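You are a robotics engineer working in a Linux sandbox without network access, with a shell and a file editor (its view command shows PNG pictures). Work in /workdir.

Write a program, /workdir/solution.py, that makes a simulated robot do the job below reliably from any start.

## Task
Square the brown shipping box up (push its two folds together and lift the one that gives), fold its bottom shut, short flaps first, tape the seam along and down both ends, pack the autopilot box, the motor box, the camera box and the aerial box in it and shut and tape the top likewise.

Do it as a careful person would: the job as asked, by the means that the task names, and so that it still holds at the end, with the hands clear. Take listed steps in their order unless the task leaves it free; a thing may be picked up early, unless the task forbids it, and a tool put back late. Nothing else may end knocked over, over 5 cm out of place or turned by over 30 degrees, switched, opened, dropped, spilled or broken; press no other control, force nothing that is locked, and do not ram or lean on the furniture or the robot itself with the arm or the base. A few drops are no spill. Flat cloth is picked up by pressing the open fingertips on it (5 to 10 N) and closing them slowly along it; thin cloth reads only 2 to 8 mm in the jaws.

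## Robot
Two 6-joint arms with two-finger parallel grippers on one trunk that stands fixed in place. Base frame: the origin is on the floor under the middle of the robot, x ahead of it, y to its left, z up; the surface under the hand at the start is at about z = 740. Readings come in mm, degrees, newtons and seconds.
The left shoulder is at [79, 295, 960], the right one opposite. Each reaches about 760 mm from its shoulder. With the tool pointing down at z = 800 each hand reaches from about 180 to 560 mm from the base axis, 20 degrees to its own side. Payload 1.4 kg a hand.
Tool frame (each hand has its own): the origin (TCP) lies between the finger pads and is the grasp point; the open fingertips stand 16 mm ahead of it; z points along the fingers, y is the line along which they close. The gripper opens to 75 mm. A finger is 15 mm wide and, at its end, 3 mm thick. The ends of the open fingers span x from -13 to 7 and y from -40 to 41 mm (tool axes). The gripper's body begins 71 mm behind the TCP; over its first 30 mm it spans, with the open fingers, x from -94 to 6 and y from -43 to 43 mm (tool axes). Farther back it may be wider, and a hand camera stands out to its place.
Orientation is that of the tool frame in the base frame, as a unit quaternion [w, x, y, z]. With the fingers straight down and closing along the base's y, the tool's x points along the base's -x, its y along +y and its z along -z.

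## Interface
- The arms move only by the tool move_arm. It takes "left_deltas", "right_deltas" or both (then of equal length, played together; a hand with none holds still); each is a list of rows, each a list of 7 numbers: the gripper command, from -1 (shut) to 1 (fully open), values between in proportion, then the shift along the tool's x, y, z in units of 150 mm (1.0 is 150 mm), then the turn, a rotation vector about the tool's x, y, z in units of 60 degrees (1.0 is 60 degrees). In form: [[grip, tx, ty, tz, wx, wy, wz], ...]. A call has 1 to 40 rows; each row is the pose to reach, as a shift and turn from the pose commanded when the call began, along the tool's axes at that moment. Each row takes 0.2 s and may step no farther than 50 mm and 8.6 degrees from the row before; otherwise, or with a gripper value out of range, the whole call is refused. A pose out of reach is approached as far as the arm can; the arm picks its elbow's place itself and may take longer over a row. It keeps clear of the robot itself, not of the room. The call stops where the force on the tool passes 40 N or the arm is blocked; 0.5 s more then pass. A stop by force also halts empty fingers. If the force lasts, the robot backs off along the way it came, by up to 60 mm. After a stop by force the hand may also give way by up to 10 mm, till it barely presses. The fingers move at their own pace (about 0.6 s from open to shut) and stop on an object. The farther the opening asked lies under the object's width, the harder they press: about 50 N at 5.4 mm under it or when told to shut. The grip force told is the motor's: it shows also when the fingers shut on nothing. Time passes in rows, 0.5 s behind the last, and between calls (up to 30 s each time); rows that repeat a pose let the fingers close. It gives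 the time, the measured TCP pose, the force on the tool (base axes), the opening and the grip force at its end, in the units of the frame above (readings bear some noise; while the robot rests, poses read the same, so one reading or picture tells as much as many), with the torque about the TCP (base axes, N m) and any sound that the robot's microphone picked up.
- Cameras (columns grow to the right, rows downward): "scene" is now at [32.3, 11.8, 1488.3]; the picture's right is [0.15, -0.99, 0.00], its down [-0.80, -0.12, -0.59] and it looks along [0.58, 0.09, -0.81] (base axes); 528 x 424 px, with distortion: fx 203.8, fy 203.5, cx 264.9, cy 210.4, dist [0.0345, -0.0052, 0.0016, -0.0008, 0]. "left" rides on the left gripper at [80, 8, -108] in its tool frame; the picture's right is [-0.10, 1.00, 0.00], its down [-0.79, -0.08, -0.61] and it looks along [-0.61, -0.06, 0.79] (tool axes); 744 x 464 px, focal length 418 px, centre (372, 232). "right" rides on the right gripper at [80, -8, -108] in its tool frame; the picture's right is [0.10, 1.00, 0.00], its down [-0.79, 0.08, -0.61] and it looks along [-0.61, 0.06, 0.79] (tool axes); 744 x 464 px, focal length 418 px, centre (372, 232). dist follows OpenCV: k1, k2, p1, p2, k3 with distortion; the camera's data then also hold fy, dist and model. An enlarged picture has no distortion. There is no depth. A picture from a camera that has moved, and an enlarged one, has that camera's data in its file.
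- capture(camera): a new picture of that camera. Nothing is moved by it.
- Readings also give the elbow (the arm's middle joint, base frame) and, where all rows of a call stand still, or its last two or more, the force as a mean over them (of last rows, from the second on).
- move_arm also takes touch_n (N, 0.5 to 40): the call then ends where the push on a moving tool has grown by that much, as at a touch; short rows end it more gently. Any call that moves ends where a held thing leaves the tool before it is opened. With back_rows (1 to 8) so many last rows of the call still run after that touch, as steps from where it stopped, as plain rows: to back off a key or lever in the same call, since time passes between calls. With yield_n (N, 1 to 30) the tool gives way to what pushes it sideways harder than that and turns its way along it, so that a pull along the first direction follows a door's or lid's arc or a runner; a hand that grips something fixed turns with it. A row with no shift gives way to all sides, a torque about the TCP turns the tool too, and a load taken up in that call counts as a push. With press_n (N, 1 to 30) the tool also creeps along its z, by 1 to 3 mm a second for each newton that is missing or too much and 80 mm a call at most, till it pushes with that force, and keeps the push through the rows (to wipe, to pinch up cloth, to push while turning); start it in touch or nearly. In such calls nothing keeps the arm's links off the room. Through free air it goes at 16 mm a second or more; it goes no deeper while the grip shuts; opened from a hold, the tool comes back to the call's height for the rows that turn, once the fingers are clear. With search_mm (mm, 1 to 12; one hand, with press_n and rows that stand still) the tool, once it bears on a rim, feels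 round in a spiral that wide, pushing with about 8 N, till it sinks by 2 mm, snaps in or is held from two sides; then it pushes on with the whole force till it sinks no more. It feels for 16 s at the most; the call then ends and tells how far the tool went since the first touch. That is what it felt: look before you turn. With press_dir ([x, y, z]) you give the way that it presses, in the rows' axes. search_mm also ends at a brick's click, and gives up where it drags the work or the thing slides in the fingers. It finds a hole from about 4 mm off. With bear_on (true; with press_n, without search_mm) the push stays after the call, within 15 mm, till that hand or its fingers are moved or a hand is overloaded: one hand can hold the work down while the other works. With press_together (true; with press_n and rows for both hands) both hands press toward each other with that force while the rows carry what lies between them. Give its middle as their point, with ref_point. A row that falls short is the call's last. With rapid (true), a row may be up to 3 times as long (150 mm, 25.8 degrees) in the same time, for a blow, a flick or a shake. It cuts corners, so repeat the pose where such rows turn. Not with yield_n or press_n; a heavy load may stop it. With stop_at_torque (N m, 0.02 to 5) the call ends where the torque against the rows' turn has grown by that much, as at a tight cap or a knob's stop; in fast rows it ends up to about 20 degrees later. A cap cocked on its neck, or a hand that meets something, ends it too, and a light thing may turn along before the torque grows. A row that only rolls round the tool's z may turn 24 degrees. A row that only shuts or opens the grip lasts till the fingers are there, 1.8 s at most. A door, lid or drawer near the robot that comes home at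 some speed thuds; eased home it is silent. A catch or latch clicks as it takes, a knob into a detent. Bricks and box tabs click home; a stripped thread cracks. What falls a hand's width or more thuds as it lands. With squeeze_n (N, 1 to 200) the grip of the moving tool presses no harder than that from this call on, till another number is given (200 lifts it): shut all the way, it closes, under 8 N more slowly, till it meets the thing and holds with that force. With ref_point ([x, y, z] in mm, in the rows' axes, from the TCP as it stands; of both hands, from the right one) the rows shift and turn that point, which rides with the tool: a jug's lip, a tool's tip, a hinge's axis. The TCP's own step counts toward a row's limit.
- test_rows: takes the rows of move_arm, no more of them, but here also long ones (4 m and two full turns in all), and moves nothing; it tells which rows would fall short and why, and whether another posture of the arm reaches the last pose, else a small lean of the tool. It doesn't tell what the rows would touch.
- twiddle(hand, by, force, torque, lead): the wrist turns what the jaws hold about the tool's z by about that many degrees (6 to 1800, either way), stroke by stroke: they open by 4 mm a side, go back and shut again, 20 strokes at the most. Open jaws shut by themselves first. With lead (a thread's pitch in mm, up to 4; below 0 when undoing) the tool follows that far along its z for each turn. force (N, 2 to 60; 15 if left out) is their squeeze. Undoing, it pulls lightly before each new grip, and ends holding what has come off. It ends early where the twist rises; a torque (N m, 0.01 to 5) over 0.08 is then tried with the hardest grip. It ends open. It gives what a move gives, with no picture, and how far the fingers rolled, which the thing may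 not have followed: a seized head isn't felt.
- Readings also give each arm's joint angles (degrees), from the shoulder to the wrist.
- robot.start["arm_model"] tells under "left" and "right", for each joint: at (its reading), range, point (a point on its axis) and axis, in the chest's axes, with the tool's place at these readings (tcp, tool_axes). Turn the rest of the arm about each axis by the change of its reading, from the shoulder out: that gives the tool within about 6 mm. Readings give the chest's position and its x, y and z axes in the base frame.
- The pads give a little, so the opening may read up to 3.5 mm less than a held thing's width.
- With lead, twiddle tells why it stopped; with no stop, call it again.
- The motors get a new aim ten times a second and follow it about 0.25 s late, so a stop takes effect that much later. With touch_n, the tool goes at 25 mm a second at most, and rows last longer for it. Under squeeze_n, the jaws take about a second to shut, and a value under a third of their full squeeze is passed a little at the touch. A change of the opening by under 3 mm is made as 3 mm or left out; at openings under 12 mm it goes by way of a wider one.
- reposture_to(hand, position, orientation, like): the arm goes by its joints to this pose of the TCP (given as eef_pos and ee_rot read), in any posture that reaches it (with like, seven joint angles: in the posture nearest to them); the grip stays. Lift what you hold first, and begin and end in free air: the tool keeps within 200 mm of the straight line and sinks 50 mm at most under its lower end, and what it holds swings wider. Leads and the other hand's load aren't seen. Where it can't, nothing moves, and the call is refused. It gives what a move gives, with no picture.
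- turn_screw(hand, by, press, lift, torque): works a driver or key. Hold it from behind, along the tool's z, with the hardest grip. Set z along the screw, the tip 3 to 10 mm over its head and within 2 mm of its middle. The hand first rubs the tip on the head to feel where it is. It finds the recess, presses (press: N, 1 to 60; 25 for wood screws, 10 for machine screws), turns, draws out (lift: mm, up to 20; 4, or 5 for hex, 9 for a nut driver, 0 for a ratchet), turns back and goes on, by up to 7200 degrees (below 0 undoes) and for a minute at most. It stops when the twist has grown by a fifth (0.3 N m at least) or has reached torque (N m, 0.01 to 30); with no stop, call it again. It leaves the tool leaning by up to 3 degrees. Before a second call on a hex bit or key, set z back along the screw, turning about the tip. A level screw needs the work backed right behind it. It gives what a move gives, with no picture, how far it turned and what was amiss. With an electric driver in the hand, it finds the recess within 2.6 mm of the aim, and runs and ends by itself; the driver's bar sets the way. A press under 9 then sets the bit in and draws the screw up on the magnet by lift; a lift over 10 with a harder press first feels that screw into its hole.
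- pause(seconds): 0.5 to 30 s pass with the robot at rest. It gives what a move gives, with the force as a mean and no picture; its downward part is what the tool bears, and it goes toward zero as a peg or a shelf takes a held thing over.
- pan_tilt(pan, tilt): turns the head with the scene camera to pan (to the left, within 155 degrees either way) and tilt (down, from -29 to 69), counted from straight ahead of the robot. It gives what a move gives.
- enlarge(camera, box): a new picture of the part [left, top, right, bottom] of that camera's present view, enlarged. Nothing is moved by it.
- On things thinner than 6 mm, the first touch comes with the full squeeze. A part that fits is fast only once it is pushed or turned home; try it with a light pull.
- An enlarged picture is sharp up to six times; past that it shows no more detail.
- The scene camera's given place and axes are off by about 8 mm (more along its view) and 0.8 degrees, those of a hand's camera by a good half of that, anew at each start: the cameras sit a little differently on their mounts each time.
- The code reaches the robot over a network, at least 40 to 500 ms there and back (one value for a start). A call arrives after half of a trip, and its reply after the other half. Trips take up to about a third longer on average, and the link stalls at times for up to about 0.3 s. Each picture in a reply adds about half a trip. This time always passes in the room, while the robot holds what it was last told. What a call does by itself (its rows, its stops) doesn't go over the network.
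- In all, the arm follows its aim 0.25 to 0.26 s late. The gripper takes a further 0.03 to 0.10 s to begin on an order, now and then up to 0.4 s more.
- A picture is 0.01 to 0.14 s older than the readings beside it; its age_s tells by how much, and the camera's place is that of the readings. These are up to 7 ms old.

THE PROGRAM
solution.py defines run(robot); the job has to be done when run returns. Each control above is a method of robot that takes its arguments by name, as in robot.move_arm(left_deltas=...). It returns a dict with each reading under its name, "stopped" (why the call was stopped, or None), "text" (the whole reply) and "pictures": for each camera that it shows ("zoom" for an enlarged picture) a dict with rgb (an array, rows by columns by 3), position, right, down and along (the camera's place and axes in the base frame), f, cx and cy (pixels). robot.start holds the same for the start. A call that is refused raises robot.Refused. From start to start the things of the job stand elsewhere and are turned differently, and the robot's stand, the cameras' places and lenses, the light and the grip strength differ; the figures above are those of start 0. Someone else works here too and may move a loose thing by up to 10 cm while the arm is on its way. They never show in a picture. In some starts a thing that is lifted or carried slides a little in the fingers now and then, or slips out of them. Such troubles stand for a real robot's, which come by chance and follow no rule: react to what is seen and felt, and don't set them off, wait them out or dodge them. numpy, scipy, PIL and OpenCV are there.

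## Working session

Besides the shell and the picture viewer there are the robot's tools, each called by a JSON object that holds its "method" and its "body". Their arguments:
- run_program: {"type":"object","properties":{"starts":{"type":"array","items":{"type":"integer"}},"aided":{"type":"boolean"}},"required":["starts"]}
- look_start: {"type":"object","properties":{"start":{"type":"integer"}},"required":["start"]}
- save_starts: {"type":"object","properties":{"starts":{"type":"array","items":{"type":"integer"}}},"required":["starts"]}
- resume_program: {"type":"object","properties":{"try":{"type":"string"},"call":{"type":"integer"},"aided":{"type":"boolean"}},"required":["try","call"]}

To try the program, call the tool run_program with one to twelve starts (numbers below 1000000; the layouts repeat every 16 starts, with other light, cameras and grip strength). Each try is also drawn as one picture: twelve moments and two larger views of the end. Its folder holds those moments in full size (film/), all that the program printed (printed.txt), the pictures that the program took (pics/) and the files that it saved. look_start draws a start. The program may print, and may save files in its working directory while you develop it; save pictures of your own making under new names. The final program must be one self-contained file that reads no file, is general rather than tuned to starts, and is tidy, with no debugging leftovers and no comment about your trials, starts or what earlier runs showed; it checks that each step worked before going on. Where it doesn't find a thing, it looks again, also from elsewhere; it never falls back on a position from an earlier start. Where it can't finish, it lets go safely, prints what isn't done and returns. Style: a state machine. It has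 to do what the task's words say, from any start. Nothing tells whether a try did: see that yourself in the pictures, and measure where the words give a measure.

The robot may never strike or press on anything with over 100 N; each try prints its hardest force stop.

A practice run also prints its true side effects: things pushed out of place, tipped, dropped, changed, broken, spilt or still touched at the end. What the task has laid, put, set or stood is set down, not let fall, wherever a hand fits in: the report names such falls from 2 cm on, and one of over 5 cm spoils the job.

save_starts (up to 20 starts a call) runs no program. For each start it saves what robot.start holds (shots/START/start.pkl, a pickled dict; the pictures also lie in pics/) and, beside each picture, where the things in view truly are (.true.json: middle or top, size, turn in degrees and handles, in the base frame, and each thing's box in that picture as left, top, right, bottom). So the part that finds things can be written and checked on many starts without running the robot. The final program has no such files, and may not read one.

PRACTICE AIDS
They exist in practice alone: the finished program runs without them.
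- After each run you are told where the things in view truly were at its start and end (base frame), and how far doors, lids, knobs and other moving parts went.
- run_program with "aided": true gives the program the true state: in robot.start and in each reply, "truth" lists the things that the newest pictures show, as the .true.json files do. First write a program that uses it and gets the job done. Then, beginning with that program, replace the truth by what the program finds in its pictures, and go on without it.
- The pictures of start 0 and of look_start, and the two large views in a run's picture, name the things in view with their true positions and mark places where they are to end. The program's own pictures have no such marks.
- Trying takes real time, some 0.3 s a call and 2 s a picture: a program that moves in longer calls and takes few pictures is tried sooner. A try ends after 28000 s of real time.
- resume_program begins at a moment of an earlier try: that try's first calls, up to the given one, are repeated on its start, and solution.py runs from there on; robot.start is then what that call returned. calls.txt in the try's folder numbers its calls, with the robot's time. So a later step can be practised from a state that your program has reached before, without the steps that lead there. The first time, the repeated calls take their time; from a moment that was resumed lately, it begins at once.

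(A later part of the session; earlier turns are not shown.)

{"method": "run_program", "body": {"starts": [3,0,8], "aided": true}}

```text
start 3: the program ran to its end; ended at 107 s after 81 calls; force stops 0; side effects: spares carton is still touched; spares carton back is still touched; picture: runs/028_start3/film.png
truly, at the start (base frame, mm): brown shipping box middle [433.0, -64.0, 742.0], turned -90.0 degrees; autopilot box middle [334.0, 151.0, 755.0], turned 113.0 degrees; brown shipping box inside top [389.0, -64.0, 818.0], turned -90.0 degrees; motor box middle [576.0, 230.0, 760.0], turned 79.0 degrees; camera box middle [478.0, 144.0, 757.0], turned 5.0 degrees; aerial box middle [615.0, 132.0, 755.0], turned -86.0 degrees; brown shipping box front bottom flap middle [344.0, -64.0, 742.0], turned to 0.0 degrees (shut 90.0, open 0.0); brown shipping box left bottom flap middle [348.0, -29.0, 748.0], turned to 0.0 degrees (shut 90.0, open 0.0); brown shipping box back bottom flap middle [344.0, -214.0, 751.0], turned to 0.0 degrees (shut 90.0, open 0.0); brown shipping box left wall middle [433.0, -29.0, 748.0], turned to 2.0 degrees (shut 90.0, open 0.0); brown shipping box back wall middle [433.0, -214.0, 751.0], turned to 178.0 degrees (shut 90.0, open 0.0); brown shipping box left top flap middle [518.0, -29.0, 748.0], turned to 0.0 degrees (shut 90.0, open 0.0); brown shipping box front top flap middle [522.0, -64.0, 742.0], turned to 0.0 degrees (shut 90.0, open 0.0); brown shipping box back top flap middle [522.0, -214.0, 751.0], turned to 0.0 degrees (shut 90.0, open 0.0)
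truly, at the end (base frame, mm): brown shipping box middle [433.0, 145.0, 742.0], turned -89.0 degrees; autopilot box middle [351.0, 298.0, 755.0], turned 91.0 degrees; brown shipping box inside top [388.0, 144.0, 818.0], turned -89.0 degrees; motor box middle [590.0, 264.0, 760.0], turned 54.0 degrees; camera box middle [517.0, 275.0, 757.0], turned 1.0 degrees; aerial box middle [615.0, 132.0, 755.0], turned -86.0 degrees; brown shipping box left wall middle [433.0, 180.0, 748.0], turned to 2.0 degrees (shut 90.0, open 0.0); brown shipping box right bottom flap middle [350.0, -41.0, 744.0], turned to 0.0 degrees (shut 90.0, open 0.0); brown shipping box back wall middle [434.0, -5.0, 751.0], turned to 178.0 degrees (shut 90.0, open 0.0); brown shipping box left bottom flap middle [348.0, 179.0, 748.0], turned to -0.1 degrees (shut 90.0, open 0.0); brown shipping box left top flap middle [517.0, 181.0, 748.0], turned to 0.2 degrees (shut 90.0, open 0.0); brown shipping box back bottom flap middle [346.0, -6.0, 751.0], turned to 0.0 degrees (shut 90.0, open 0.0); brown shipping box front bottom flap middle [344.0, 144.0, 742.0], turned to 0.1 degrees (shut 90.0, open 0.0); brown shipping box front top flap middle [522.0, 146.0, 742.0], turned to 0.1 degrees (shut 90.0, open 0.0); brown shipping box back top flap middle [523.0, -4.0, 751.0], turned to 0.0 degrees (shut 90.0, open 0.0); red tape gun middle [525.0, -443.0, 769.0], turned 4.0 degrees
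truly, parts that move: brown shipping box front bottom flap turns from 90 (shut) to 0 (open) degrees: 0 at the start, 0 to 0.1 on the way, 0.1 at the end; brown shipping box left bottom flap turns from 90 (shut) to 0 (open) degrees: 0 at the start, -0.1 to 0 on the way, -0.1 at the end; brown shipping box back bottom flap turns from 90 (shut) to 0 (open) degrees: 0 at the start, 0 to 0 on the way, 0 at the end; brown shipping box left wall turns from 90 (shut) to 0 (open) degrees: 2 at the start, 2 to 7.1 on the way, 2 at the end; brown shipping box back wall turns from 90 (shut) to 0 (open) degrees: 178 at the start, 172.9 to 178 on the way, 178 at the end; brown shipping box left top flap turns from 90 (shut) to 0 (open) degrees: 0 at the start, 0 to 0.2 on the way, 0.2 at the end; brown shipping box front top flap turns from 90 (shut) to 0 (open) degrees: 0 at the start, 0 to 0.1 on the way, 0.1 at the end; brown shipping box back top flap turns from 90 (shut) to 0 (open) degrees: 0 at the start, 0 to 0 on the way, 0 at the end

start 0: the program ran to its end; ended at 55 s after 49 calls; force stops 0; side effects: spares carton back is still touched; picture: runs/028_start0/film.png
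truly, at the start (base frame, mm): brown shipping box middle [480.0, -45.0, 742.0], turned -90.0 degrees; autopilot box middle [521.0, 154.0, 755.0], turned -159.0 degrees; brown shipping box inside top [435.0, -45.0, 818.0], turned -90.0 degrees; motor box middle [712.0, 251.0, 760.0], turned 121.0 degrees; camera box middle [673.0, 111.0, 757.0], turned 44.0 degrees; aerial box middle [602.0, 276.0, 755.0], turned -121.0 degrees; brown shipping box front bottom flap middle [391.0, -45.0, 742.0], turned to 0.0 degrees (shut 90.0, open 0.0); brown shipping box left bottom flap middle [395.0, -10.0, 748.0], turned to 0.0 degrees (shut 90.0, open 0.0); brown shipping box back bottom flap middle [391.0, -195.0, 751.0], turned to 0.0 degrees (shut 90.0, open 0.0); brown shipping box left wall middle [480.0, -10.0, 748.0], turned to 2.0 degrees (shut 90.0, open 0.0); brown shipping box back wall middle [480.0, -195.0, 751.0], turned to 178.0 degrees (shut 90.0, open 0.0); brown shipping box front top flap middle [569.0, -45.0, 742.0], turned to 0.0 degrees (shut 90.0, open 0.0); brown shipping box left top flap middle [565.0, -10.0, 748.0], turned to 0.0 degrees (shut 90.0, open 0.0); brown shipping box back top flap middle [569.0, -195.0, 751.0], turned to 0.0 degrees (shut 90.0, open 0.0)
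truly, at the end (base frame, mm): brown shipping box middle [471.0, 100.0, 742.0], turned -89.0 degrees; autopilot box middle [531.0, 238.0, 755.0], turned 180.0 degrees; brown shipping box inside top [427.0, 99.0, 819.0], turned -89.0 degrees; motor box middle [712.0, 251.0, 760.0], turned 121.0 degrees; camera box middle [673.0, 111.0, 757.0], turned 44.0 degrees; aerial box middle [612.0, 293.0, 755.0], turned -128.0 degrees; brown shipping box right wall middle [474.0, -85.0, 744.0], turned to 2.0 degrees (shut 90.0, open 0.0); brown shipping box left wall middle [471.0, 135.0, 748.0], turned to 2.0 degrees (shut 90.0, open 0.0); brown shipping box back wall middle [474.0, -50.0, 751.0], turned to 178.0 degrees (shut 90.0, open 0.0); brown shipping box right bottom flap middle [389.0, -86.0, 744.0], turned to 0.0 degrees (shut 90.0, open 0.0); brown shipping box left bottom flap middle [386.0, 134.0, 748.0], turned to 0.0 degrees (shut 90.0, open 0.0); brown shipping box left top flap middle [556.0, 136.0, 748.0], turned to -0.1 degrees (shut 90.0, open 0.0); brown shipping box back bottom flap middle [385.0, -51.0, 751.0], turned to 0.0 degrees (shut 90.0, open 0.0); brown shipping box back top flap middle [563.0, -49.0, 751.0], turned to 0.0 degrees (shut 90.0, open 0.0); brown shipping box front bottom flap middle [383.0, 98.0, 742.0], turned to 0.3 degrees (shut 90.0, open 0.0); brown shipping box front top flap middle [560.0, 101.0, 742.0], turned to 0.2 degrees (shut 90.0, open 0.0)
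truly, parts that move: brown shipping box front bottom flap turns from 90 (shut) to 0 (open) degrees: 0 at the start, 0 to 0.3 on the way, 0.3 at the end; brown shipping box left bottom flap turns from 90 (shut) to 0 (open) degrees: 0 at the start, 0 to 0 on the way, 0 at the end; brown shipping box back bottom flap turns from 90 (shut) to 0 (open) degrees: 0 at the start, 0 to 0 on the way, 0 at the end; brown shipping box left wall turns from 90 (shut) to 0 (open) degrees: 2 at the start, 2 to 6.5 on the way, 2 at the end; brown shipping box back wall turns from 90 (shut) to 0 (open) degrees: 178 at the start, 173.5 to 178 on the way, 178 at the end; brown shipping box front top flap turns from 90 (shut) to 0 (open) degrees: 0 at the start, 0 to 0.2 on the way, 0.2 at the end; brown shipping box left top flap turns from 90 (shut) to 0 (open) degrees: 0 at the start, -0.1 to 0 on the way, -0.1 at the end; brown shipping box back top flap turns from 90 (shut) to 0 (open) degrees: 0 at the start, 0 to 0 on the way, 0 at the end

start 8: the program ran to its end; ended at 117 s after 91 calls; force stops 0; side effects: none; picture: runs/028_start8/film.png
truly, at the start (base frame, mm): brown shipping box middle [432.0, -5.0, 742.0], turned -74.0 degrees; autopilot box middle [319.0, 204.0, 755.0], turned -103.0 degrees; brown shipping box inside top [389.0, -17.0, 818.0], turned -74.0 degrees; motor box middle [700.0, 182.0, 760.0], turned 86.0 degrees; camera box middle [434.0, 303.0, 757.0], turned -150.0 degrees; aerial box middle [536.0, 270.0, 755.0], turned 127.0 degrees; brown shipping box left bottom flap middle [341.0, 6.0, 748.0], turned to 0.0 degrees (shut 90.0, open 0.0); brown shipping box front bottom flap middle [346.0, -29.0, 742.0], turned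 to 0.0 degrees (shut 90.0, open 0.0); brown shipping box back bottom flap middle [387.0, -173.0, 751.0], turned to 0.0 degrees (shut 90.0, open 0.0); brown shipping box left wall middle [423.0, 29.0, 748.0], turned to 2.0 degrees (shut 90.0, open 0.0); brown shipping box back wall middle [472.0, -149.0, 751.0], turned to 178.0 degrees (shut 90.0, open 0.0); brown shipping box left top flap middle [504.0, 52.0, 748.0], turned to 0.0 degrees (shut 90.0, open 0.0); brown shipping box front top flap middle [518.0, 19.0, 742.0], turned to 0.0 degrees (shut 90.0, open 0.0); brown shipping box back top flap middle [558.0, -125.0, 751.0], turned to 0.0 degrees (shut 90.0, open 0.0)
truly, at the end (base frame, mm): brown shipping box middle [392.0, 94.0, 742.0], turned -70.0 degrees; autopilot box middle [308.0, 238.0, 755.0], turned -108.0 degrees; brown shipping box inside top [351.0, 78.0, 818.0], turned -70.0 degrees; motor box middle [700.0, 182.0, 760.0], turned 86.0 degrees; camera box middle [437.0, 306.0, 757.0], turned -151.0 degrees; aerial box middle [536.0, 270.0, 755.0], turned 127.0 degrees; brown shipping box left wall middle [380.0, 127.0, 748.0], turned to 2.0 degrees (shut 90.0, open 0.0); brown shipping box right wall middle [457.0, -80.0, 744.0], turned to 2.0 degrees (shut 90.0, open 0.0); brown shipping box left bottom flap middle [301.0, 97.0, 748.0], turned to 0.0 degrees (shut 90.0, open 0.0); brown shipping box left top flap middle [460.0, 156.0, 748.0], turned to 0.0 degrees (shut 90.0, open 0.0); brown shipping box right bottom flap middle [377.0, -109.0, 744.0], turned to -0.0 degrees (shut 90.0, open 0.0); brown shipping box back wall middle [445.0, -47.0, 751.0], turned to 178.0 degrees (shut 90.0, open 0.0); brown shipping box front bottom flap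 middle [309.0, 63.0, 742.0], turned to 0.1 degrees (shut 90.0, open 0.0); brown shipping box front top flap middle [476.0, 125.0, 742.0], turned to 0.2 degrees (shut 90.0, open 0.0); brown shipping box back bottom flap middle [361.0, -78.0, 751.0], turned to 0.1 degrees (shut 90.0, open 0.0); brown shipping box back top flap middle [528.0, -16.0, 751.0], turned to 0.0 degrees (shut 90.0, open 0.0)
truly, parts that move: brown shipping box left bottom flap turns from 90 (shut) to 0 (open) degrees: 0 at the start, 0 to 0 on the way, 0 at the end; brown shipping box front bottom flap turns from 90 (shut) to 0 (open) degrees: 0 at the start, 0 to 0.1 on the way, 0.1 at the end; brown shipping box back bottom flap turns from 90 (shut) to 0 (open) degrees: 0 at the start, 0 to 0.1 on the way, 0.1 at the end; brown shipping box left wall turns from 90 (shut) to 0 (open) degrees: 2 at the start, 2 to 7.1 on the way, 2 at the end; brown shipping box back wall turns from 90 (shut) to 0 (open) degrees: 178 at the start, 172.9 to 178 on the way, 178 at the end; brown shipping box left top flap turns from 90 (shut) to 0 (open) degrees: 0 at the start, 0 to 0 on the way, 0 at the end; brown shipping box front top flap turns from 90 (shut) to 0 (open) degrees: 0 at the start, 0 to 0.2 on the way, 0.2 at the end; brown shipping box back top flap turns from 90 (shut) to 0 (open) degrees: 0 at the start, 0 to 0 on the way, 0 at the end
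```

```bash
cd /workdir; for d in $(ls -d runs/* | tail -3); do echo $d; cat $d/log.txt | cut -c1-250; done
```

```text
runs/028_start0
   B[480.0, -45.0, 742.0] y-90.0 t0; back wall=178.0 left wall=2.0 
35 -3 14 dz [ 2.4 -1.4] L [-9.9  0.8] R [357.9   4.4]  12:2.0(-11,1|355,8) 16:2.0(-12,1|351,10) 20:2.0(-14,1|346,11) 24:6.1(-13,2|344,14) 
28 -3 14 dz [ 2.2 -1.3] L [-9.5  0.7] R [358.6   2. ]  12:2.0(-9,1|356,8) 16:2.0(-9,1|353,12) 20:2.0(-10,1|349,14) 24:6.5(-12,1|344,14) 
42 -3 14 dz [ 8.  -1.4] L [7.4 3.7] R [343.7   3.5]  12:2.0(9,4|342,5) 16:2.0(14,5|333,9) 20:2.0(21,7|314,11) 24:2.0(30,9|291,13) 28:2.0(39,11|271,15) 
50 -3 14 dz [ 8.  -1.3] L [-6.9 14.2] R [363.9   7.5]  12:2.0(-6,14|362,9) 16:2.0(-5,15|360,9) 20:2.0(-5,15|358,10) 24:2.0(-4,17|367,9) stopped in row 2 (right hand): the arm was blocked (hand on something outside); the commanded pose is now the meas
runs/028_start3
   B[433.0, -64.0, 742.0] y-90.0 t0; back wall=178.0 left wall=2.0 
35 -3 14 dz [-0.1 -0.4] L [-15.5   0.7] R [352.6   0.8]  12:2.0(-15,1|351,11) 16:2.0(-15,1|349,13) 20:2.0(-14,1|348,14) 24:7.1(-14,1|345,14) 
28 -3 14 dz [-0.2 -0.5] L [-15.2   0.6] R [353.2   2.1]  12:2.0(-14,1|352,9) 16:2.0(-14,1|350,11) 20:2.0(-13,1|349,12) 24:2.0(-12,1|348,13) 28:7.1(-12,1|346,15) 
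42 -3 14 dz [ 8.  -0.4] L [11.1  3.5] R [340.6   2.9]  12:2.0(15,1|335,9) 16:2.0(15,2|334,10) 20:2.0(17,3|331,12) 24:2.0(37,9|282,18) 28:2.0(39,11|268,20) 
50 -3 14 dz [4. 0.] L [-14.8  -4.2] R [357.4   7.3]  12:2.0(-15,-5|355,9) 16:2.0(-16,-5|352,10) 20:3.0(-17,-5|349,10) 24:3.3(-18,-4|346,11) 28:3.5(-19,-4|343,12) 
35 -3 5 dz [-1.5  0.6] L [-14.8   0.6] R [357.2   7.6]  12:2.0(-15,1|356,8) 16:2.0(-15,0|353,8) 20:2.0(-15,1|351,8) 24:2.2(-15,0|349,9) 28:2.4(-14,1|347,9) 
20 -3 14 dz [-1.3  0.6] L [-13.5   0.4] R [358.8   8.4]  12:2.0(-13,0|357,11) 16:2.0(-12,0|356,11) 20:2.0(-11,0|355,12) 24:2.0(-10,0|353,12) 28:2.0(-17,2|361,13) stopped in row 3 (right hand): the arm was blocked (hand on something outside); the comm
runs/028_start8
   B[432.0, -5.0, 742.0] y-74.0 t0; back wall=178.0 left wall=2.0 
35 -3 14 dz [-1.2 -2.1] L [-14.5   0.7] R [350.9   1.7]  12:2.0(-14,1|348,7) 16:2.0(-14,1|345,11) 20:2.0(-15,1|342,13) 24:7.1(-15,1|339,14) 
28 -3 14 dz [-1.2 -2.3] L [-14.8   0.5] R [349.1   1.9]  12:2.0(-14,1|347,7) 16:2.0(-14,1|345,9) 20:2.0(-13,1|342,12) 24:6.5(-13,1|340,13) 
42 -3 14 dz [-1.6 -1.8] L [-13.1   0.7] R [350.8   2.3]  12:2.0(-14,1|347,7) 16:2.0(-13,1|345,10) 20:2.0(-13,1|343,13) 24:7.0(-14,1|340,14) 
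50 -3 14 dz [ 1.6 -2.4] L [-8.3  0.9] R [355.7   1.5]  12:2.0(-9,1|353,6) 16:2.0(-9,0|350,8) 20:2.0(-9,0|348,11) 24:6.6(-9,-1|344,14) 
35 -3 5 dz [-1.8 -2.2] L [-16.1   0.9] R [346.9   1.5]  12:2.0(-16,1|344,2) 16:2.0(-16,1|342,2) 20:2.0(-16,2|339,3) 24:2.6(-17,1|336,4) 28:2.9(-16,2|334,4) 
20 -3 14 dz [-1.4 -2. ] L [-13.4   0.5] R [346.9   5.8]  12:2.0(-13,1|345,8) 16:2.0(-12,1|343,9) 20:2.0(-12,1|341,10) 24:2.0(-11,1|339,11) 28:2.0(-11,1|336,12) 
35 8 14 dz [-1.  -2.1] L [-7.6 -0.2] R [353.6   2.3]  12:2.0(-8,-0|351,8) 16:2.0(-7,0|349,11) 20:2.0(-7,0|347,13) 24:2.0(-7,0|344,14) 28:2.0(-7,0|342,14) 
```

```bash
cd /workdir && ls dev runs | head -100
```

```text
dev:
base.py
cam.py
dbg.py
e1.py
e2.py
e3.py
fake.py
k1.py
k2.py
kin0.py
kp.py
last.sh
lg.sh
mk.sh
mont.py
rig.py
t1.py

runs:
002_start10
003_start10
004_start10
005_start3
006_start3
007_start3
008_start3
009_start3
010_start3
011_start3
012_start3
013_start5
014_start5
015_start5
016_start3
017_start3
018_start3
019_start3
020_start3
021_start5
022_start3
023_start3
024_start3
025_start3
026_start1
027_start10
028_start0
028_start3
028_start8
```

```bash
cd /workdir && cat dev/base.py dev/rig.py dev/dbg.py dev/mk.sh dev/fake.py dev/lg.sh dev/last.sh
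```

```text
import numpy as np
import cv2
from scipy.spatial.transform import Rotation as Rot

SIDE = {'left': 1.0, 'right': -1.0}
LIMITS = np.array([[-148, 173], [-88, 118], [2, 175], [-88, 88], [2, 178], [-118, 118]], float)
UP = np.array([0.0, 0.0, 1.0])


def unit(v):
    v = np.asarray(v, float)
    return v / np.linalg.norm(v)


def turn(axis, deg):
    return Rot.from_rotvec(unit(axis) * np.radians(deg)).as_matrix()


def rz(deg):
    return turn(UP, deg)


def ry(deg):
    return turn((0, 1, 0), deg)


def rx(deg):
    return turn((1, 0, 0), deg)


def frame(z, x):
    z = unit(z)
    x = unit(np.asarray(x, float) - z * np.dot(x, z))
    return np.column_stack([x, np.cross(z, x), z])


def quat_to_mat(q):
    return Rot.from_quat([q[1], q[2], q[3], q[0]]).as_matrix()


def mat_to_quat(m):
    x, y, z, w = Rot.from_matrix(m).as_quat()
    return [float(w), float(x), float(y), float(z)]


TOOL0 = np.array([[0, 0, 1.0], [0, 1, 0], [-1, 0, 0]])


def fk(hand, q):
    s = SIDE[hand]
    R = rz(-s * q[0])
    sh = np.array([60, 300 * s, 960.0]) + R @ [20, 0, 0]
    R = R @ ry(q[1])
    el = sh + R @ [0, 0, 264]
    R = R @ ry(q[2] - 90)
    w4 = el + R @ [245, 0, 60]
    R = R @ ry(q[3])
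    w5 = w4 + R @ [74, 0, 0]
    R = R @ rz(s * (q[4] - 90)) @ rx(-s * q[5]) @ TOOL0
    return w5 + R @ [44, 0, 166.3], R, (sh, el, w4, w5)


def ik(hand, p, R):
    s = SIDE[hand]
    w = np.asarray(p, float) - R @ [44, 0, 166.3] - [60, 300 * s, 960]
    phi = np.degrees(np.arctan2(w[1], w[0]))
    L = rz(-phi) @ R @ TOOL0.T
    psi = np.degrees(np.arcsin(np.clip(L[1, 0], -1, 1)))
    th = np.degrees(np.arctan2(-L[2, 0], L[0, 0]))
    if th < -120:
        th += 360
    M = rz(-psi) @ ry(-th) @ L
    roll = np.degrees(np.arctan2(M[2, 1], M[1, 1]))
    r = np.hypot(w[0], w[1]) - 20 - 74 * np.cos(np.radians(th))
    z = w[2] + 74 * np.sin(np.radians(th))
    a, b, d = 264.0, np.hypot(245, 60), np.hypot(r, z)
    over = max(0.0, d - (a + b - 0.01))
    d = min(max(d, 15.0), a + b - 0.01)
    bend = 180 - np.degrees(np.arccos((a * a + b * b - d * d) / (2 * a * b)))
    q2 = np.degrees(np.arctan2(r, z)) - np.degrees(np.arccos((a * a + d * d - b * b) / (2 * a * d)))
    q3 = bend + np.degrees(np.arctan2(60, 245))
    q = np.array([-s * phi, q2, q3, th - q2 - q3 + 90, 90 + s * psi, -s * roll])
    margin = min(np.min(np.minimum(q - LIMITS[:, 0], LIMITS[:, 1] - q)), bend - 10 - over)
    return q, margin


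def jacobian(hand, q):
    p, R, _ = fk(hand, q)
    J = np.zeros((6, 6))
    for j in range(6):
        p1, R1, _ = fk(hand, q + 0.01 * np.eye(6)[j])
        J[:3, j] = (p1 - p) / 1000 / np.radians(0.01)
        J[3:, j] = Rot.from_matrix(R1 @ R.T).as_rotvec() / np.radians(0.01)
    return J


STIFFNESS = np.array([80, 80, 80, 10, 10, 10.0])
TIP = np.array([0, 0, 16.0])


def loaded(hand, p, R, *loads):
    """The pose to command so that the tool rests at (p, R) while pushing with each (force, point of the tool)."""
    q = ik(hand, p, R)[0]
    wrench = sum((np.r_[f, np.cross(R @ at / 1000, f)] for f, at in loads), np.zeros(6))
    return fk(hand, q + np.degrees(jacobian(hand, q).T @ wrench / STIFFNESS))[:2]


def near_stand(hand, p, R):
    """Whether the camera or the wrist would come too near the plate that carries the arms."""
    wrist = fk(hand, ik(hand, p, R)[0])[2][2:]
    parts = [(p + R @ [80, 8 * SIDE[hand], -108], 32), (wrist[0], 42), (wrist[1], 42)]
    return any(np.hypot(max(c[0] - 165, 0), max(c[2] - 835, 0)) < r for c, r in parts)


def way(hand, start, end, swing):
    """The pose at each fraction of a leg: on a straight line, or with the joints turning evenly."""
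    (p0, R0), (p1, R1) = start[:2], end[:2]
    if swing:
        q0, q1 = ik(hand, p0, R0)[0], ik(hand, p1, R1)[0]
        return lambda s: fk(hand, q0 + (q1 - q0) * s)[:2]
    w = Rot.from_matrix(R0.T @ R1).as_rotvec()
    return lambda s: (p0 + (np.asarray(p1, float) - p0) * s, R0 @ Rot.from_rotvec(w * s).as_matrix())


def rows_needed(poses, step):
    marks = [poses(s) for s in np.linspace(0, 1, 9)]
    pace = max(max(np.linalg.norm(b[0] - a[0]) / step, np.degrees(Rot.from_matrix(a[1].T @ b[1]).magnitude()) / 7.8)
               for a, b in zip(marks, marks[1:]))
    return int(np.ceil(8 * pace))




class Hand:
    def __init__(self, name):
        self.name = name
        self.grip = 1.0

    def read(self, reply):
        n = self.name
        self.q = np.delete(np.array(reply[n + '_joint angles'], float), 2)
        self.pos = np.array(reply[n + '_eef_pos'], float)
        self.rot = quat_to_mat(reply[n + '_ee_rot'])
        self.force = np.array(reply[n + '_contact_force'], float)
        self.torque = np.array(reply[n + '_torque'], float)
        self.width = float(reply[n + '_grip_width'])

    def sync(self):
        self.p, self.R = self.pos.copy(), self.rot.copy()


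class Rig:
    def __init__(self, robot):
        self.robot = robot
        self.L, self.R = Hand('left'), Hand('right')
        self.hands = (self.L, self.R)
        self.note(robot.start)
        for h in self.hands:
            h.sync()
            h.grip = h.width / 37.5 - 1 if h.width < 70 else 1.0

    def note(self, reply):
        self.reply = reply
        for h in self.hands:
            h.read(reply)
        return reply

    def jump(self, h, p, R):
        self.note(self.robot.reposture_to(hand=h.name, position=[float(v) for v in p], orientation=mat_to_quat(R)))
        h.p, h.R = np.array(p, float), R.copy()

    def go(self, *legs, step=40.0, **options):
        """Each leg maps hands to (position, rotation, grip); None keeps a value. 'rows' gives its least length."""
        used = [h for h in self.hands if any(h in leg for leg in legs)]
        now = {h: (h.p, h.R, h.grip) for h in used}
        rows = {h: [] for h in used}
        for leg in legs:
            to = {h: tuple(a if b is None else b for a, b in zip(now[h], tuple(leg.get(h, ())) + (None,) * 3)) for h in used}
            ways = {h: way(h.name, now[h], to[h], leg.get('swing', False)) for h in used}
            n = max([leg.get('rows', 1)] + [rows_needed(w, leg.get('step', step)) for w in ways.values()])
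            for h in used:
                rows[h] += [ways[h](k / n) + (to[h][2],) for k in range(1, n + 1)]
                now[h] = rows[h][-1]
        for h in used:
            for p, R, _ in rows[h]:
                if ik(h.name, p, R)[1] < -1 or near_stand(h.name, p, R):
                    raise RuntimeError('REACH %s %s %s' % (h.name, np.round(p), np.round(ik(h.name, p, R)[0])))
        for i in range(0, len(rows[used[0]]), 40):
            args = {}
            for h in used:
                args[h.name + '_deltas'] = [[float(g), *(h.R.T @ (p - h.p) / 150).tolist(), *(np.degrees(Rot.from_matrix(h.R.T @ R).as_rotvec()) / 60).tolist()]
                                            for p, R, g in rows[h][i:i + 40]]
            reply = self.note(self.robot.move_arm(**args, **options))
            for h in used:
                h.p, h.R, h.grip = rows[h][i:i + 40][-1]
            if reply['stopped']:
                for h in used:
                    h.sync()
                return reply['stopped']
        return None


import json
np.set_printoptions(precision=1, suppress=True, linewidth=170)
_LOG = open('log.txt', 'w')
_JS = open('log.jsonl', 'w')


def log(*a):
    print(*a, file=_LOG, flush=True)


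def show(rig, tag='', hands='LR'):
    s = '%s t=%.1f' % (tag, rig.reply['clock'])
    for k, h in zip('LR', rig.hands):
        qc = ik(h.name, h.p, h.R)[0]
        print(json.dumps(dict(tag=tag, h=h.name, q=h.q.tolist(), qc=qc.tolist(), F=h.force.tolist(), T=h.torque.tolist())), file=_JS, flush=True)
        if k in hands:
            s += ' | %s %s e%s dq%s F%s w%.0f' % (k, np.round(h.pos), np.round(h.pos - h.p), np.round(h.q - qc), np.round(h.force), h.width)
    if rig.reply['stopped']:
        s += ' STOP ' + str(rig.reply['stopped'])[:400]
    log(s.replace('. ', ' ').replace('.]', ']').replace('  ', ' '))


def truth(reply, full=False):
    T = {t['name'].replace('brown shipping box', 'B').replace(' flap', '').replace(' bottom', '_b').replace(' top', '_t'): t for t in reply.get('truth', [])}
    s = '   '
    for n, t in sorted(T.items()):
        if 'now' in t:
            if abs(t['now']) > 0.5:
                s += '%s=%.1f ' % (n[2:], t['now'])
        elif n == 'B' or (n == 'B inside' and 'B' not in T) or full:
            s += '%s%s y%s t%s; ' % (n, t.get('centre', t.get('top')), t.get('yaw'), t.get('tilt'))
    log(s)
    return T


def look_pose(target, frm, hand='left'):
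    a = unit(np.array(target,float)-frm); r = unit(np.cross(a, UP)); d = np.cross(a, r); k = SIDE[hand]
    C = np.column_stack([unit([-.1*k,1,0]), unit([-.79,-.08*k,-.61]), unit([-.61,-.06*k,.79])])
    u,_,vt = np.linalg.svd(C); C = u@vt
    best = None
    for roll in range(-90,91,10):
        R = turn(a,roll)@np.column_stack([-r,-d,a])@C.T; p = np.array(frm,float)-R@[80,8*k,-108]
        m = min(ik(hand,p,R)[1],15)-abs(roll)*.05-1000*((p+R@TIP)[2]<770)
        if best is None or m>best[0]: best=(m,p,R)
    if best[0]<0: print('LOOK', best[0], ik(hand,*best[1:])[0])
    return best[1:]


def zoom(robot, cam, P, half, pic=None):
    c = (pic or robot.capture(camera=cam))['pictures'][cam]
    d = np.array(P,float)-c['position']; z = d@c['along']
    u, v, r = c['cx']+c['f']*(d@c['right'])/z, c['cy']+c['f']*(d@c['down'])/z, c['f']*half/z
    H, W = c['rgb'].shape[:2]; rv = r*H/W
    u = np.clip(u, r, W-r); v = np.clip(v, rv, H-rv)
    return robot.enlarge(camera=cam, box=[int(max(0,u-r)), int(max(0,v-rv)), int(min(W,u+r)), int(min(H,v+rv))])
#!/bin/bash
cd /workdir; cat dev/base.py dev/rig.py dev/dbg.py "$@" > solution.py; python3 -m py_compile solution.py
"""dry run: a robot that goes exactly where it is told (reach check only)"""
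import sys, pickle, os, numpy as np
sys.path.insert(0,'/workdir'); os.chdir('/tmp')
import solution as S
from scipy.spatial.transform import Rotation as Rot
class Fake:
    class Refused(Exception): pass
    def __init__(s,n=3):
        s.start=pickle.load(open(f'/workdir/shots/{n}/start.pkl','rb')); s.r=dict(s.start); s.r['stopped']=None; s.r['text']=''
        import json
        s.r['truth']=s.start['truth']=json.load(open(f'/workdir/shots/{n}/pics/000_scene.true.json'))['things']
    def put(s,h,p,R):
        s.r[h+'_eef_pos']=list(p); s.r[h+'_ee_rot']=S.mat_to_quat(R); s.r[h+'_joint angles']=list(np.insert(S.ik(h,p,R)[0],2,0))
    def move_arm(s,**k):
        for h in ('left','right'):
            if h+'_deltas' in k:
                d=k[h+'_deltas'][-1]; R=S.quat_to_mat(s.r[h+'_ee_rot']); p=np.array(s.r[h+'_eef_pos'])
                s.put(h,p+R@np.array(d[1:4])*150,R@Rot.from_rotvec(np.radians(np.array(d[4:])*60)).as_matrix())
        return dict(s.r)
    def reposture_to(s,hand,position,orientation,**k):
        q,m=S.ik(hand,np.array(position),S.quat_to_mat(orientation))
        if m<0: raise RuntimeError('JUMP %s %s'%(hand,q))
        s.put(hand,position,S.quat_to_mat(orientation)); return dict(s.r)
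    def __getattr__(s,n): return lambda **k: dict(s.r)
if __name__=='__main__':
    S.run(Fake(int(sys.argv[1]) if len(sys.argv)>1 else 3)); print('dry ok')
#!/bin/bash
cd /workdir; d=$(ls -d runs/* | sort | tail -1); cat $d/log.txt
#!/bin/bash
# montage of the last run's pictures: last.sh cols width [from] [to] [filter]
cd /workdir; d=$(ls -d runs/* | sort | tail -1)
python3 dev/mont.py $1 $2 $(ls $d/pics/*.png | grep -v '/000_' | grep "${5:-png}" | sed -n "${3:-1},${4:-100}p")
```

```bash
cd /workdir && cat dev/e1.py dev/e3.py dev/e2.py
```

```text
def run(robot):
    rig = Rig(robot); L, R = rig.hands
    robot.pan_tilt(pan=-15, tilt=58)
    def pic(tag):
        show(rig,tag); return truth(robot.enlarge(camera='scene', box=[145, 110, 385, 300]))
    T = truth(robot.start)
    B = rz(T['B']['yaw']); A = np.array(T['B']['centre'][:2]+[740.]) - B@[110,0,0]
    v=-4; tl=25; tr=-3; hr=2
    D = B@frame([0,0,-1],[0,-1,0])
    RL = B@ry(-tl)@B.T@D; RR = B@ry(tr)@B.T@D
    dz = {L:0, R:0}
    def l(p, F=(0,0,0), RL=RL): return loaded('left', A+B@p-RL@TIP+UP*dz[L], RL, (B@np.array(F,float),TIP)) + (-1,)
    def r(p, F=(0,0,0), RR=RR): return loaded('right', A+B@p-RR@TIP+UP*dz[R], RR, (B@np.array(F,float),TIP)) + (-1,)
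    def two(u,z,f,fu=0): return {L:l([30+u,0,z],[fu,0,-f]), R:r([290+u,0,z],[fu,0,-f],D)}
    rig.go(two(0,50,0),{**two(0,5,0),'step':15},{**two(0,5,5),'rows':2},{**two(70,5,5,2),'step':15},{**two(70,5,0),'rows':2},two(70,60,0))
    T = pic('dragged')
    B = rz(T['B']['yaw']); A = np.array(T['B']['centre'][:2]+[740.]) - B@[110,0,0]
    rig.go({L: l([-14,v,60]), R: r([388,v,60])}, {L: l([-14,v,15]), R: r([388,v,15])}, {L: l([-14,v,-3],[0,0,-3]), R: r([388,v,-3],[0,0,-5]), 'step':8})
    for h in (L,R): dz[h] = np.clip((h.pos+h.rot@TIP)[2]-740,-8,8)
    a = (B.T@(L.pos+L.rot@TIP-A))[0]
    def leg(f, h):
        return {L: l([a,v,0],[f,0,-2-0.15*f]), R: r([a+376,v,h], [-f,0,0]), 'step':12}
    rig.go({R: r([388,v,hr+4])}, {R: r([a+376,v,hr+2], [-2,0,0]), 'step':8}, leg(4,hr+1))
    rig.go(leg(8,hr), leg(8,hr+22), leg(17,hr+22)); pic('open')
    def arc(th, f, left=True):
        w = np.array([np.cos(np.radians(th)),0,np.sin(np.radians(th))]); n = np.array([-w[2],0,w[0]]); b=np.array([a+223,v,0])
        if th<=90: tip = b+150*w+[4,0,-np.interp(th,[10,90],[4,18])]; F=np.array([-f,0,0])
        else: tip = b+130*w-4*n; F=f*n
        d = {R: r(tip,F,B@ry(np.interp(th,[30,100],[-3,10]))@B.T@D), 'step':15}
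        if left: d[L]=l([a,v,0],[f,0,-0.3*f])
        return d
    rig.go(arc(20,12),arc(35,8),arc(55,5),arc(75,3),arc(90,2)); pic('90')
    rig.go(arc(75,0),arc(60,0),arc(40,0),arc(25,0),{L:l([a-15,v,120])}); T=pic('rest')
    RP = rz(-35)@ry(-40)@frame([0,0,-1],[-1,0,0])
    a = (B.T@(np.array(T['B']['centre'])-A))[0]-113; v0=(B.T@(np.array(T['B']['centre'])-A))[1]
    rig.go({L:l([a+20,v0-160,90],RL=RP),'swing':1},{L:l([a+90,v0-150,40],RL=RP)},{L:l([a+100,v0-112,15],RL=RP),'step':20},{L:l([a+100,v0-112,2],[0,0,-10],RP),'step':10}); pic('pin')
    for mx in (120,140,160):
        rig.go(*[arc(th,2,False) for th in range(40,mx+1,20)]); pic('over')
        rig.go(*[arc(th,0,False) for th in range(mx-20,39,-20)]); pic('rest')

def run(robot):
    rig = Rig(robot); L, R = rig.hands
    robot.pan_tilt(pan=-15, tilt=62)
    def quiet():
        T = {t['name']: t for t in robot.enlarge(camera='scene', box=[145, 110, 385, 300])['truth']}
        for n in ('left wall', 'right wall'):
            if 'brown shipping box '+n in T: return T['brown shipping box '+n]['now'], T
        return 180-T['brown shipping box back wall']['now'], T
    T = truth(robot.start)
    B = rz(T['B']['yaw']); A = np.array(T['B']['centre'][:2]+[740.]) - B@[110,0,0]
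    v=-4
    for tl, tr, lift in ((35,-3,14),(28,-3,14),(42,-3,14),(50,-3,14),(35,-3,5),(20,-3,14),(35,8,14)):
        RL = B@ry(-tl)@frame([0,0,-1],[0,-1,0]); RR = B@ry(tr)@frame([0,0,-1],[0,-1,0]); hr=2
        dz = {L:0, R:0}
        def l(p, F=(0,0,0), RL=RL): return loaded('left', A+B@p-RL@TIP+UP*dz[L], RL, (B@np.array(F,float),TIP)) + (-1,)
        def r(p, F=(0,0,0), RR=RR): return loaded('right', A+B@p-RR@TIP+UP*dz[R], RR, (B@np.array(F,float),TIP)) + (-1,)
        def tip(h): return (B.T@(h.pos+h.rot@TIP-A))-[0,0,dz[h]]
        rig.go({L: l([-10,v,50]), R: r([388,v,50])}, {L: l([-10,v,15]), R: r([388,v,15])}, {L: l([-10,v,-3],[0,0,-6]), R: r([388,v,-3],[0,0,-5]), 'step':8})
        for h in (L,R): dz[h] = np.clip((h.pos+h.rot@TIP)[2]-740,-8,8)
        a = tip(L)[0]
        def leg(f, h):
            return {L: l([a,v,0],[.7*f,0,-6-0.3*f]), R: r([a+376,v,h], [-f,0,0]), 'step':12}
        rig.go({R: r([388,v,hr+4])}, {R: r([a+376,v,hr+2], [-2,0,0]), 'step':8}, leg(4,hr+1), leg(8,hr))
        s0 = tip(R); l0 = tip(L)
        out = ''
        for f in (12, 16, 20, 24, 28):
            st = rig.go(leg(f,hr+lift))
            th, T = quiet(); out += ' %d:%.1f(%.0f,%.0f|%.0f,%.0f)'%(f,th,*tip(L)[::2],*tip(R)[::2])
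            if th > 4 or st: break
        log(tl,tr,lift, 'dz',np.array(list(dz.values())),'L',l0[::2],'R',s0[::2],out, st or '')
        if st: return
        rig.go(leg(6,hr+10), leg(3,hr), leg(0,hr), {R: r([392,v,hr]),'step':8}, {L: l([a-3,v,0])}, {L: l([a-8,v,50]), R: r([392,v,50])})
        th, T = quiet()
        t = T['brown shipping box back wall']['centre']; t2 = T['brown shipping box left wall']['centre']
        u = unit(np.array(t)-t2); B = rz(np.degrees(np.arctan2(u[1],u[0]))); A = np.array(t2[:2]+[740.])-B@[75,0,0]
        if th > 2.5:
            log('rest',th); return

ROLLER=np.array([142,-51,0.])
def run(robot):
    rig = Rig(robot); L, R = rig.hands
    t = 25; pt = np.array([-45,-17,0.])
    Rt = frame([np.sin(np.radians(t)),0,-np.cos(np.radians(t))],[-1,0,0])
    def raw(P,psi,al,ro=0):
        G=rz(psi)@rx(ro)@ry(al)@rx(90)
        return np.array(P,float)+G@(pt-ROLLER), G@Rt
    R.p, R.R = raw([600,-420,850],-30,30); R.grip=-1
    com = Rt.T@(np.array([10,0,0])-pt); rol = Rt.T@(ROLLER-pt)
    def tool(P,psi,al,F=(0,0,0),ro=0):
        return loaded('right',*raw(P,psi,al,ro),(UP*5.5,com),(np.array(F,float),rol))
    psi=12; u=rz(psi)@[1,0,0]; P0=np.array([460,-28,750.])
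    RL = rz(-80)@ry(-40)@frame([0,0,-1],[-1,0,0])
    rig.go({L:(np.array([420,60,830.]),RL,1)})
    rig.go({L:loaded('left',np.array([420,32,742.])-RL@TIP,RL),'step':15},{L:loaded('left',np.array([420,32,742.])-RL@TIP,RL,(-UP*10,TIP)),'rows':3})
    robot.pan_tilt(pan=-5,tilt=60)
    ps = robot.capture(camera='scene'); pl = robot.capture(camera='left')
    def pics(tag):
        show(rig,tag,'R'); log('   roller', R.pos+R.rot@rol, R.rot@Rt.T@[0,0,1]*57)
        zoom(robot,'scene',P0-u*40,150,ps); robot.capture(camera='left')
    for al in (55,72):
        rig.go({R:tool(P0+UP*50,psi,al),'step':25})
        rig.go({R:tool(P0,psi,al),'step':10},{R:tool(P0,psi,al,(0,0,-8)),'rows':3},{R:(),'rows':4}); pics('press%d'%al)
        rig.go({R:tool(P0-[60,0,0],psi,al,-UP*8-u*2),'step':8},{R:tool(P0-[60,0,0]+UP*30,psi,al),'step':8}); pics('drag')
```

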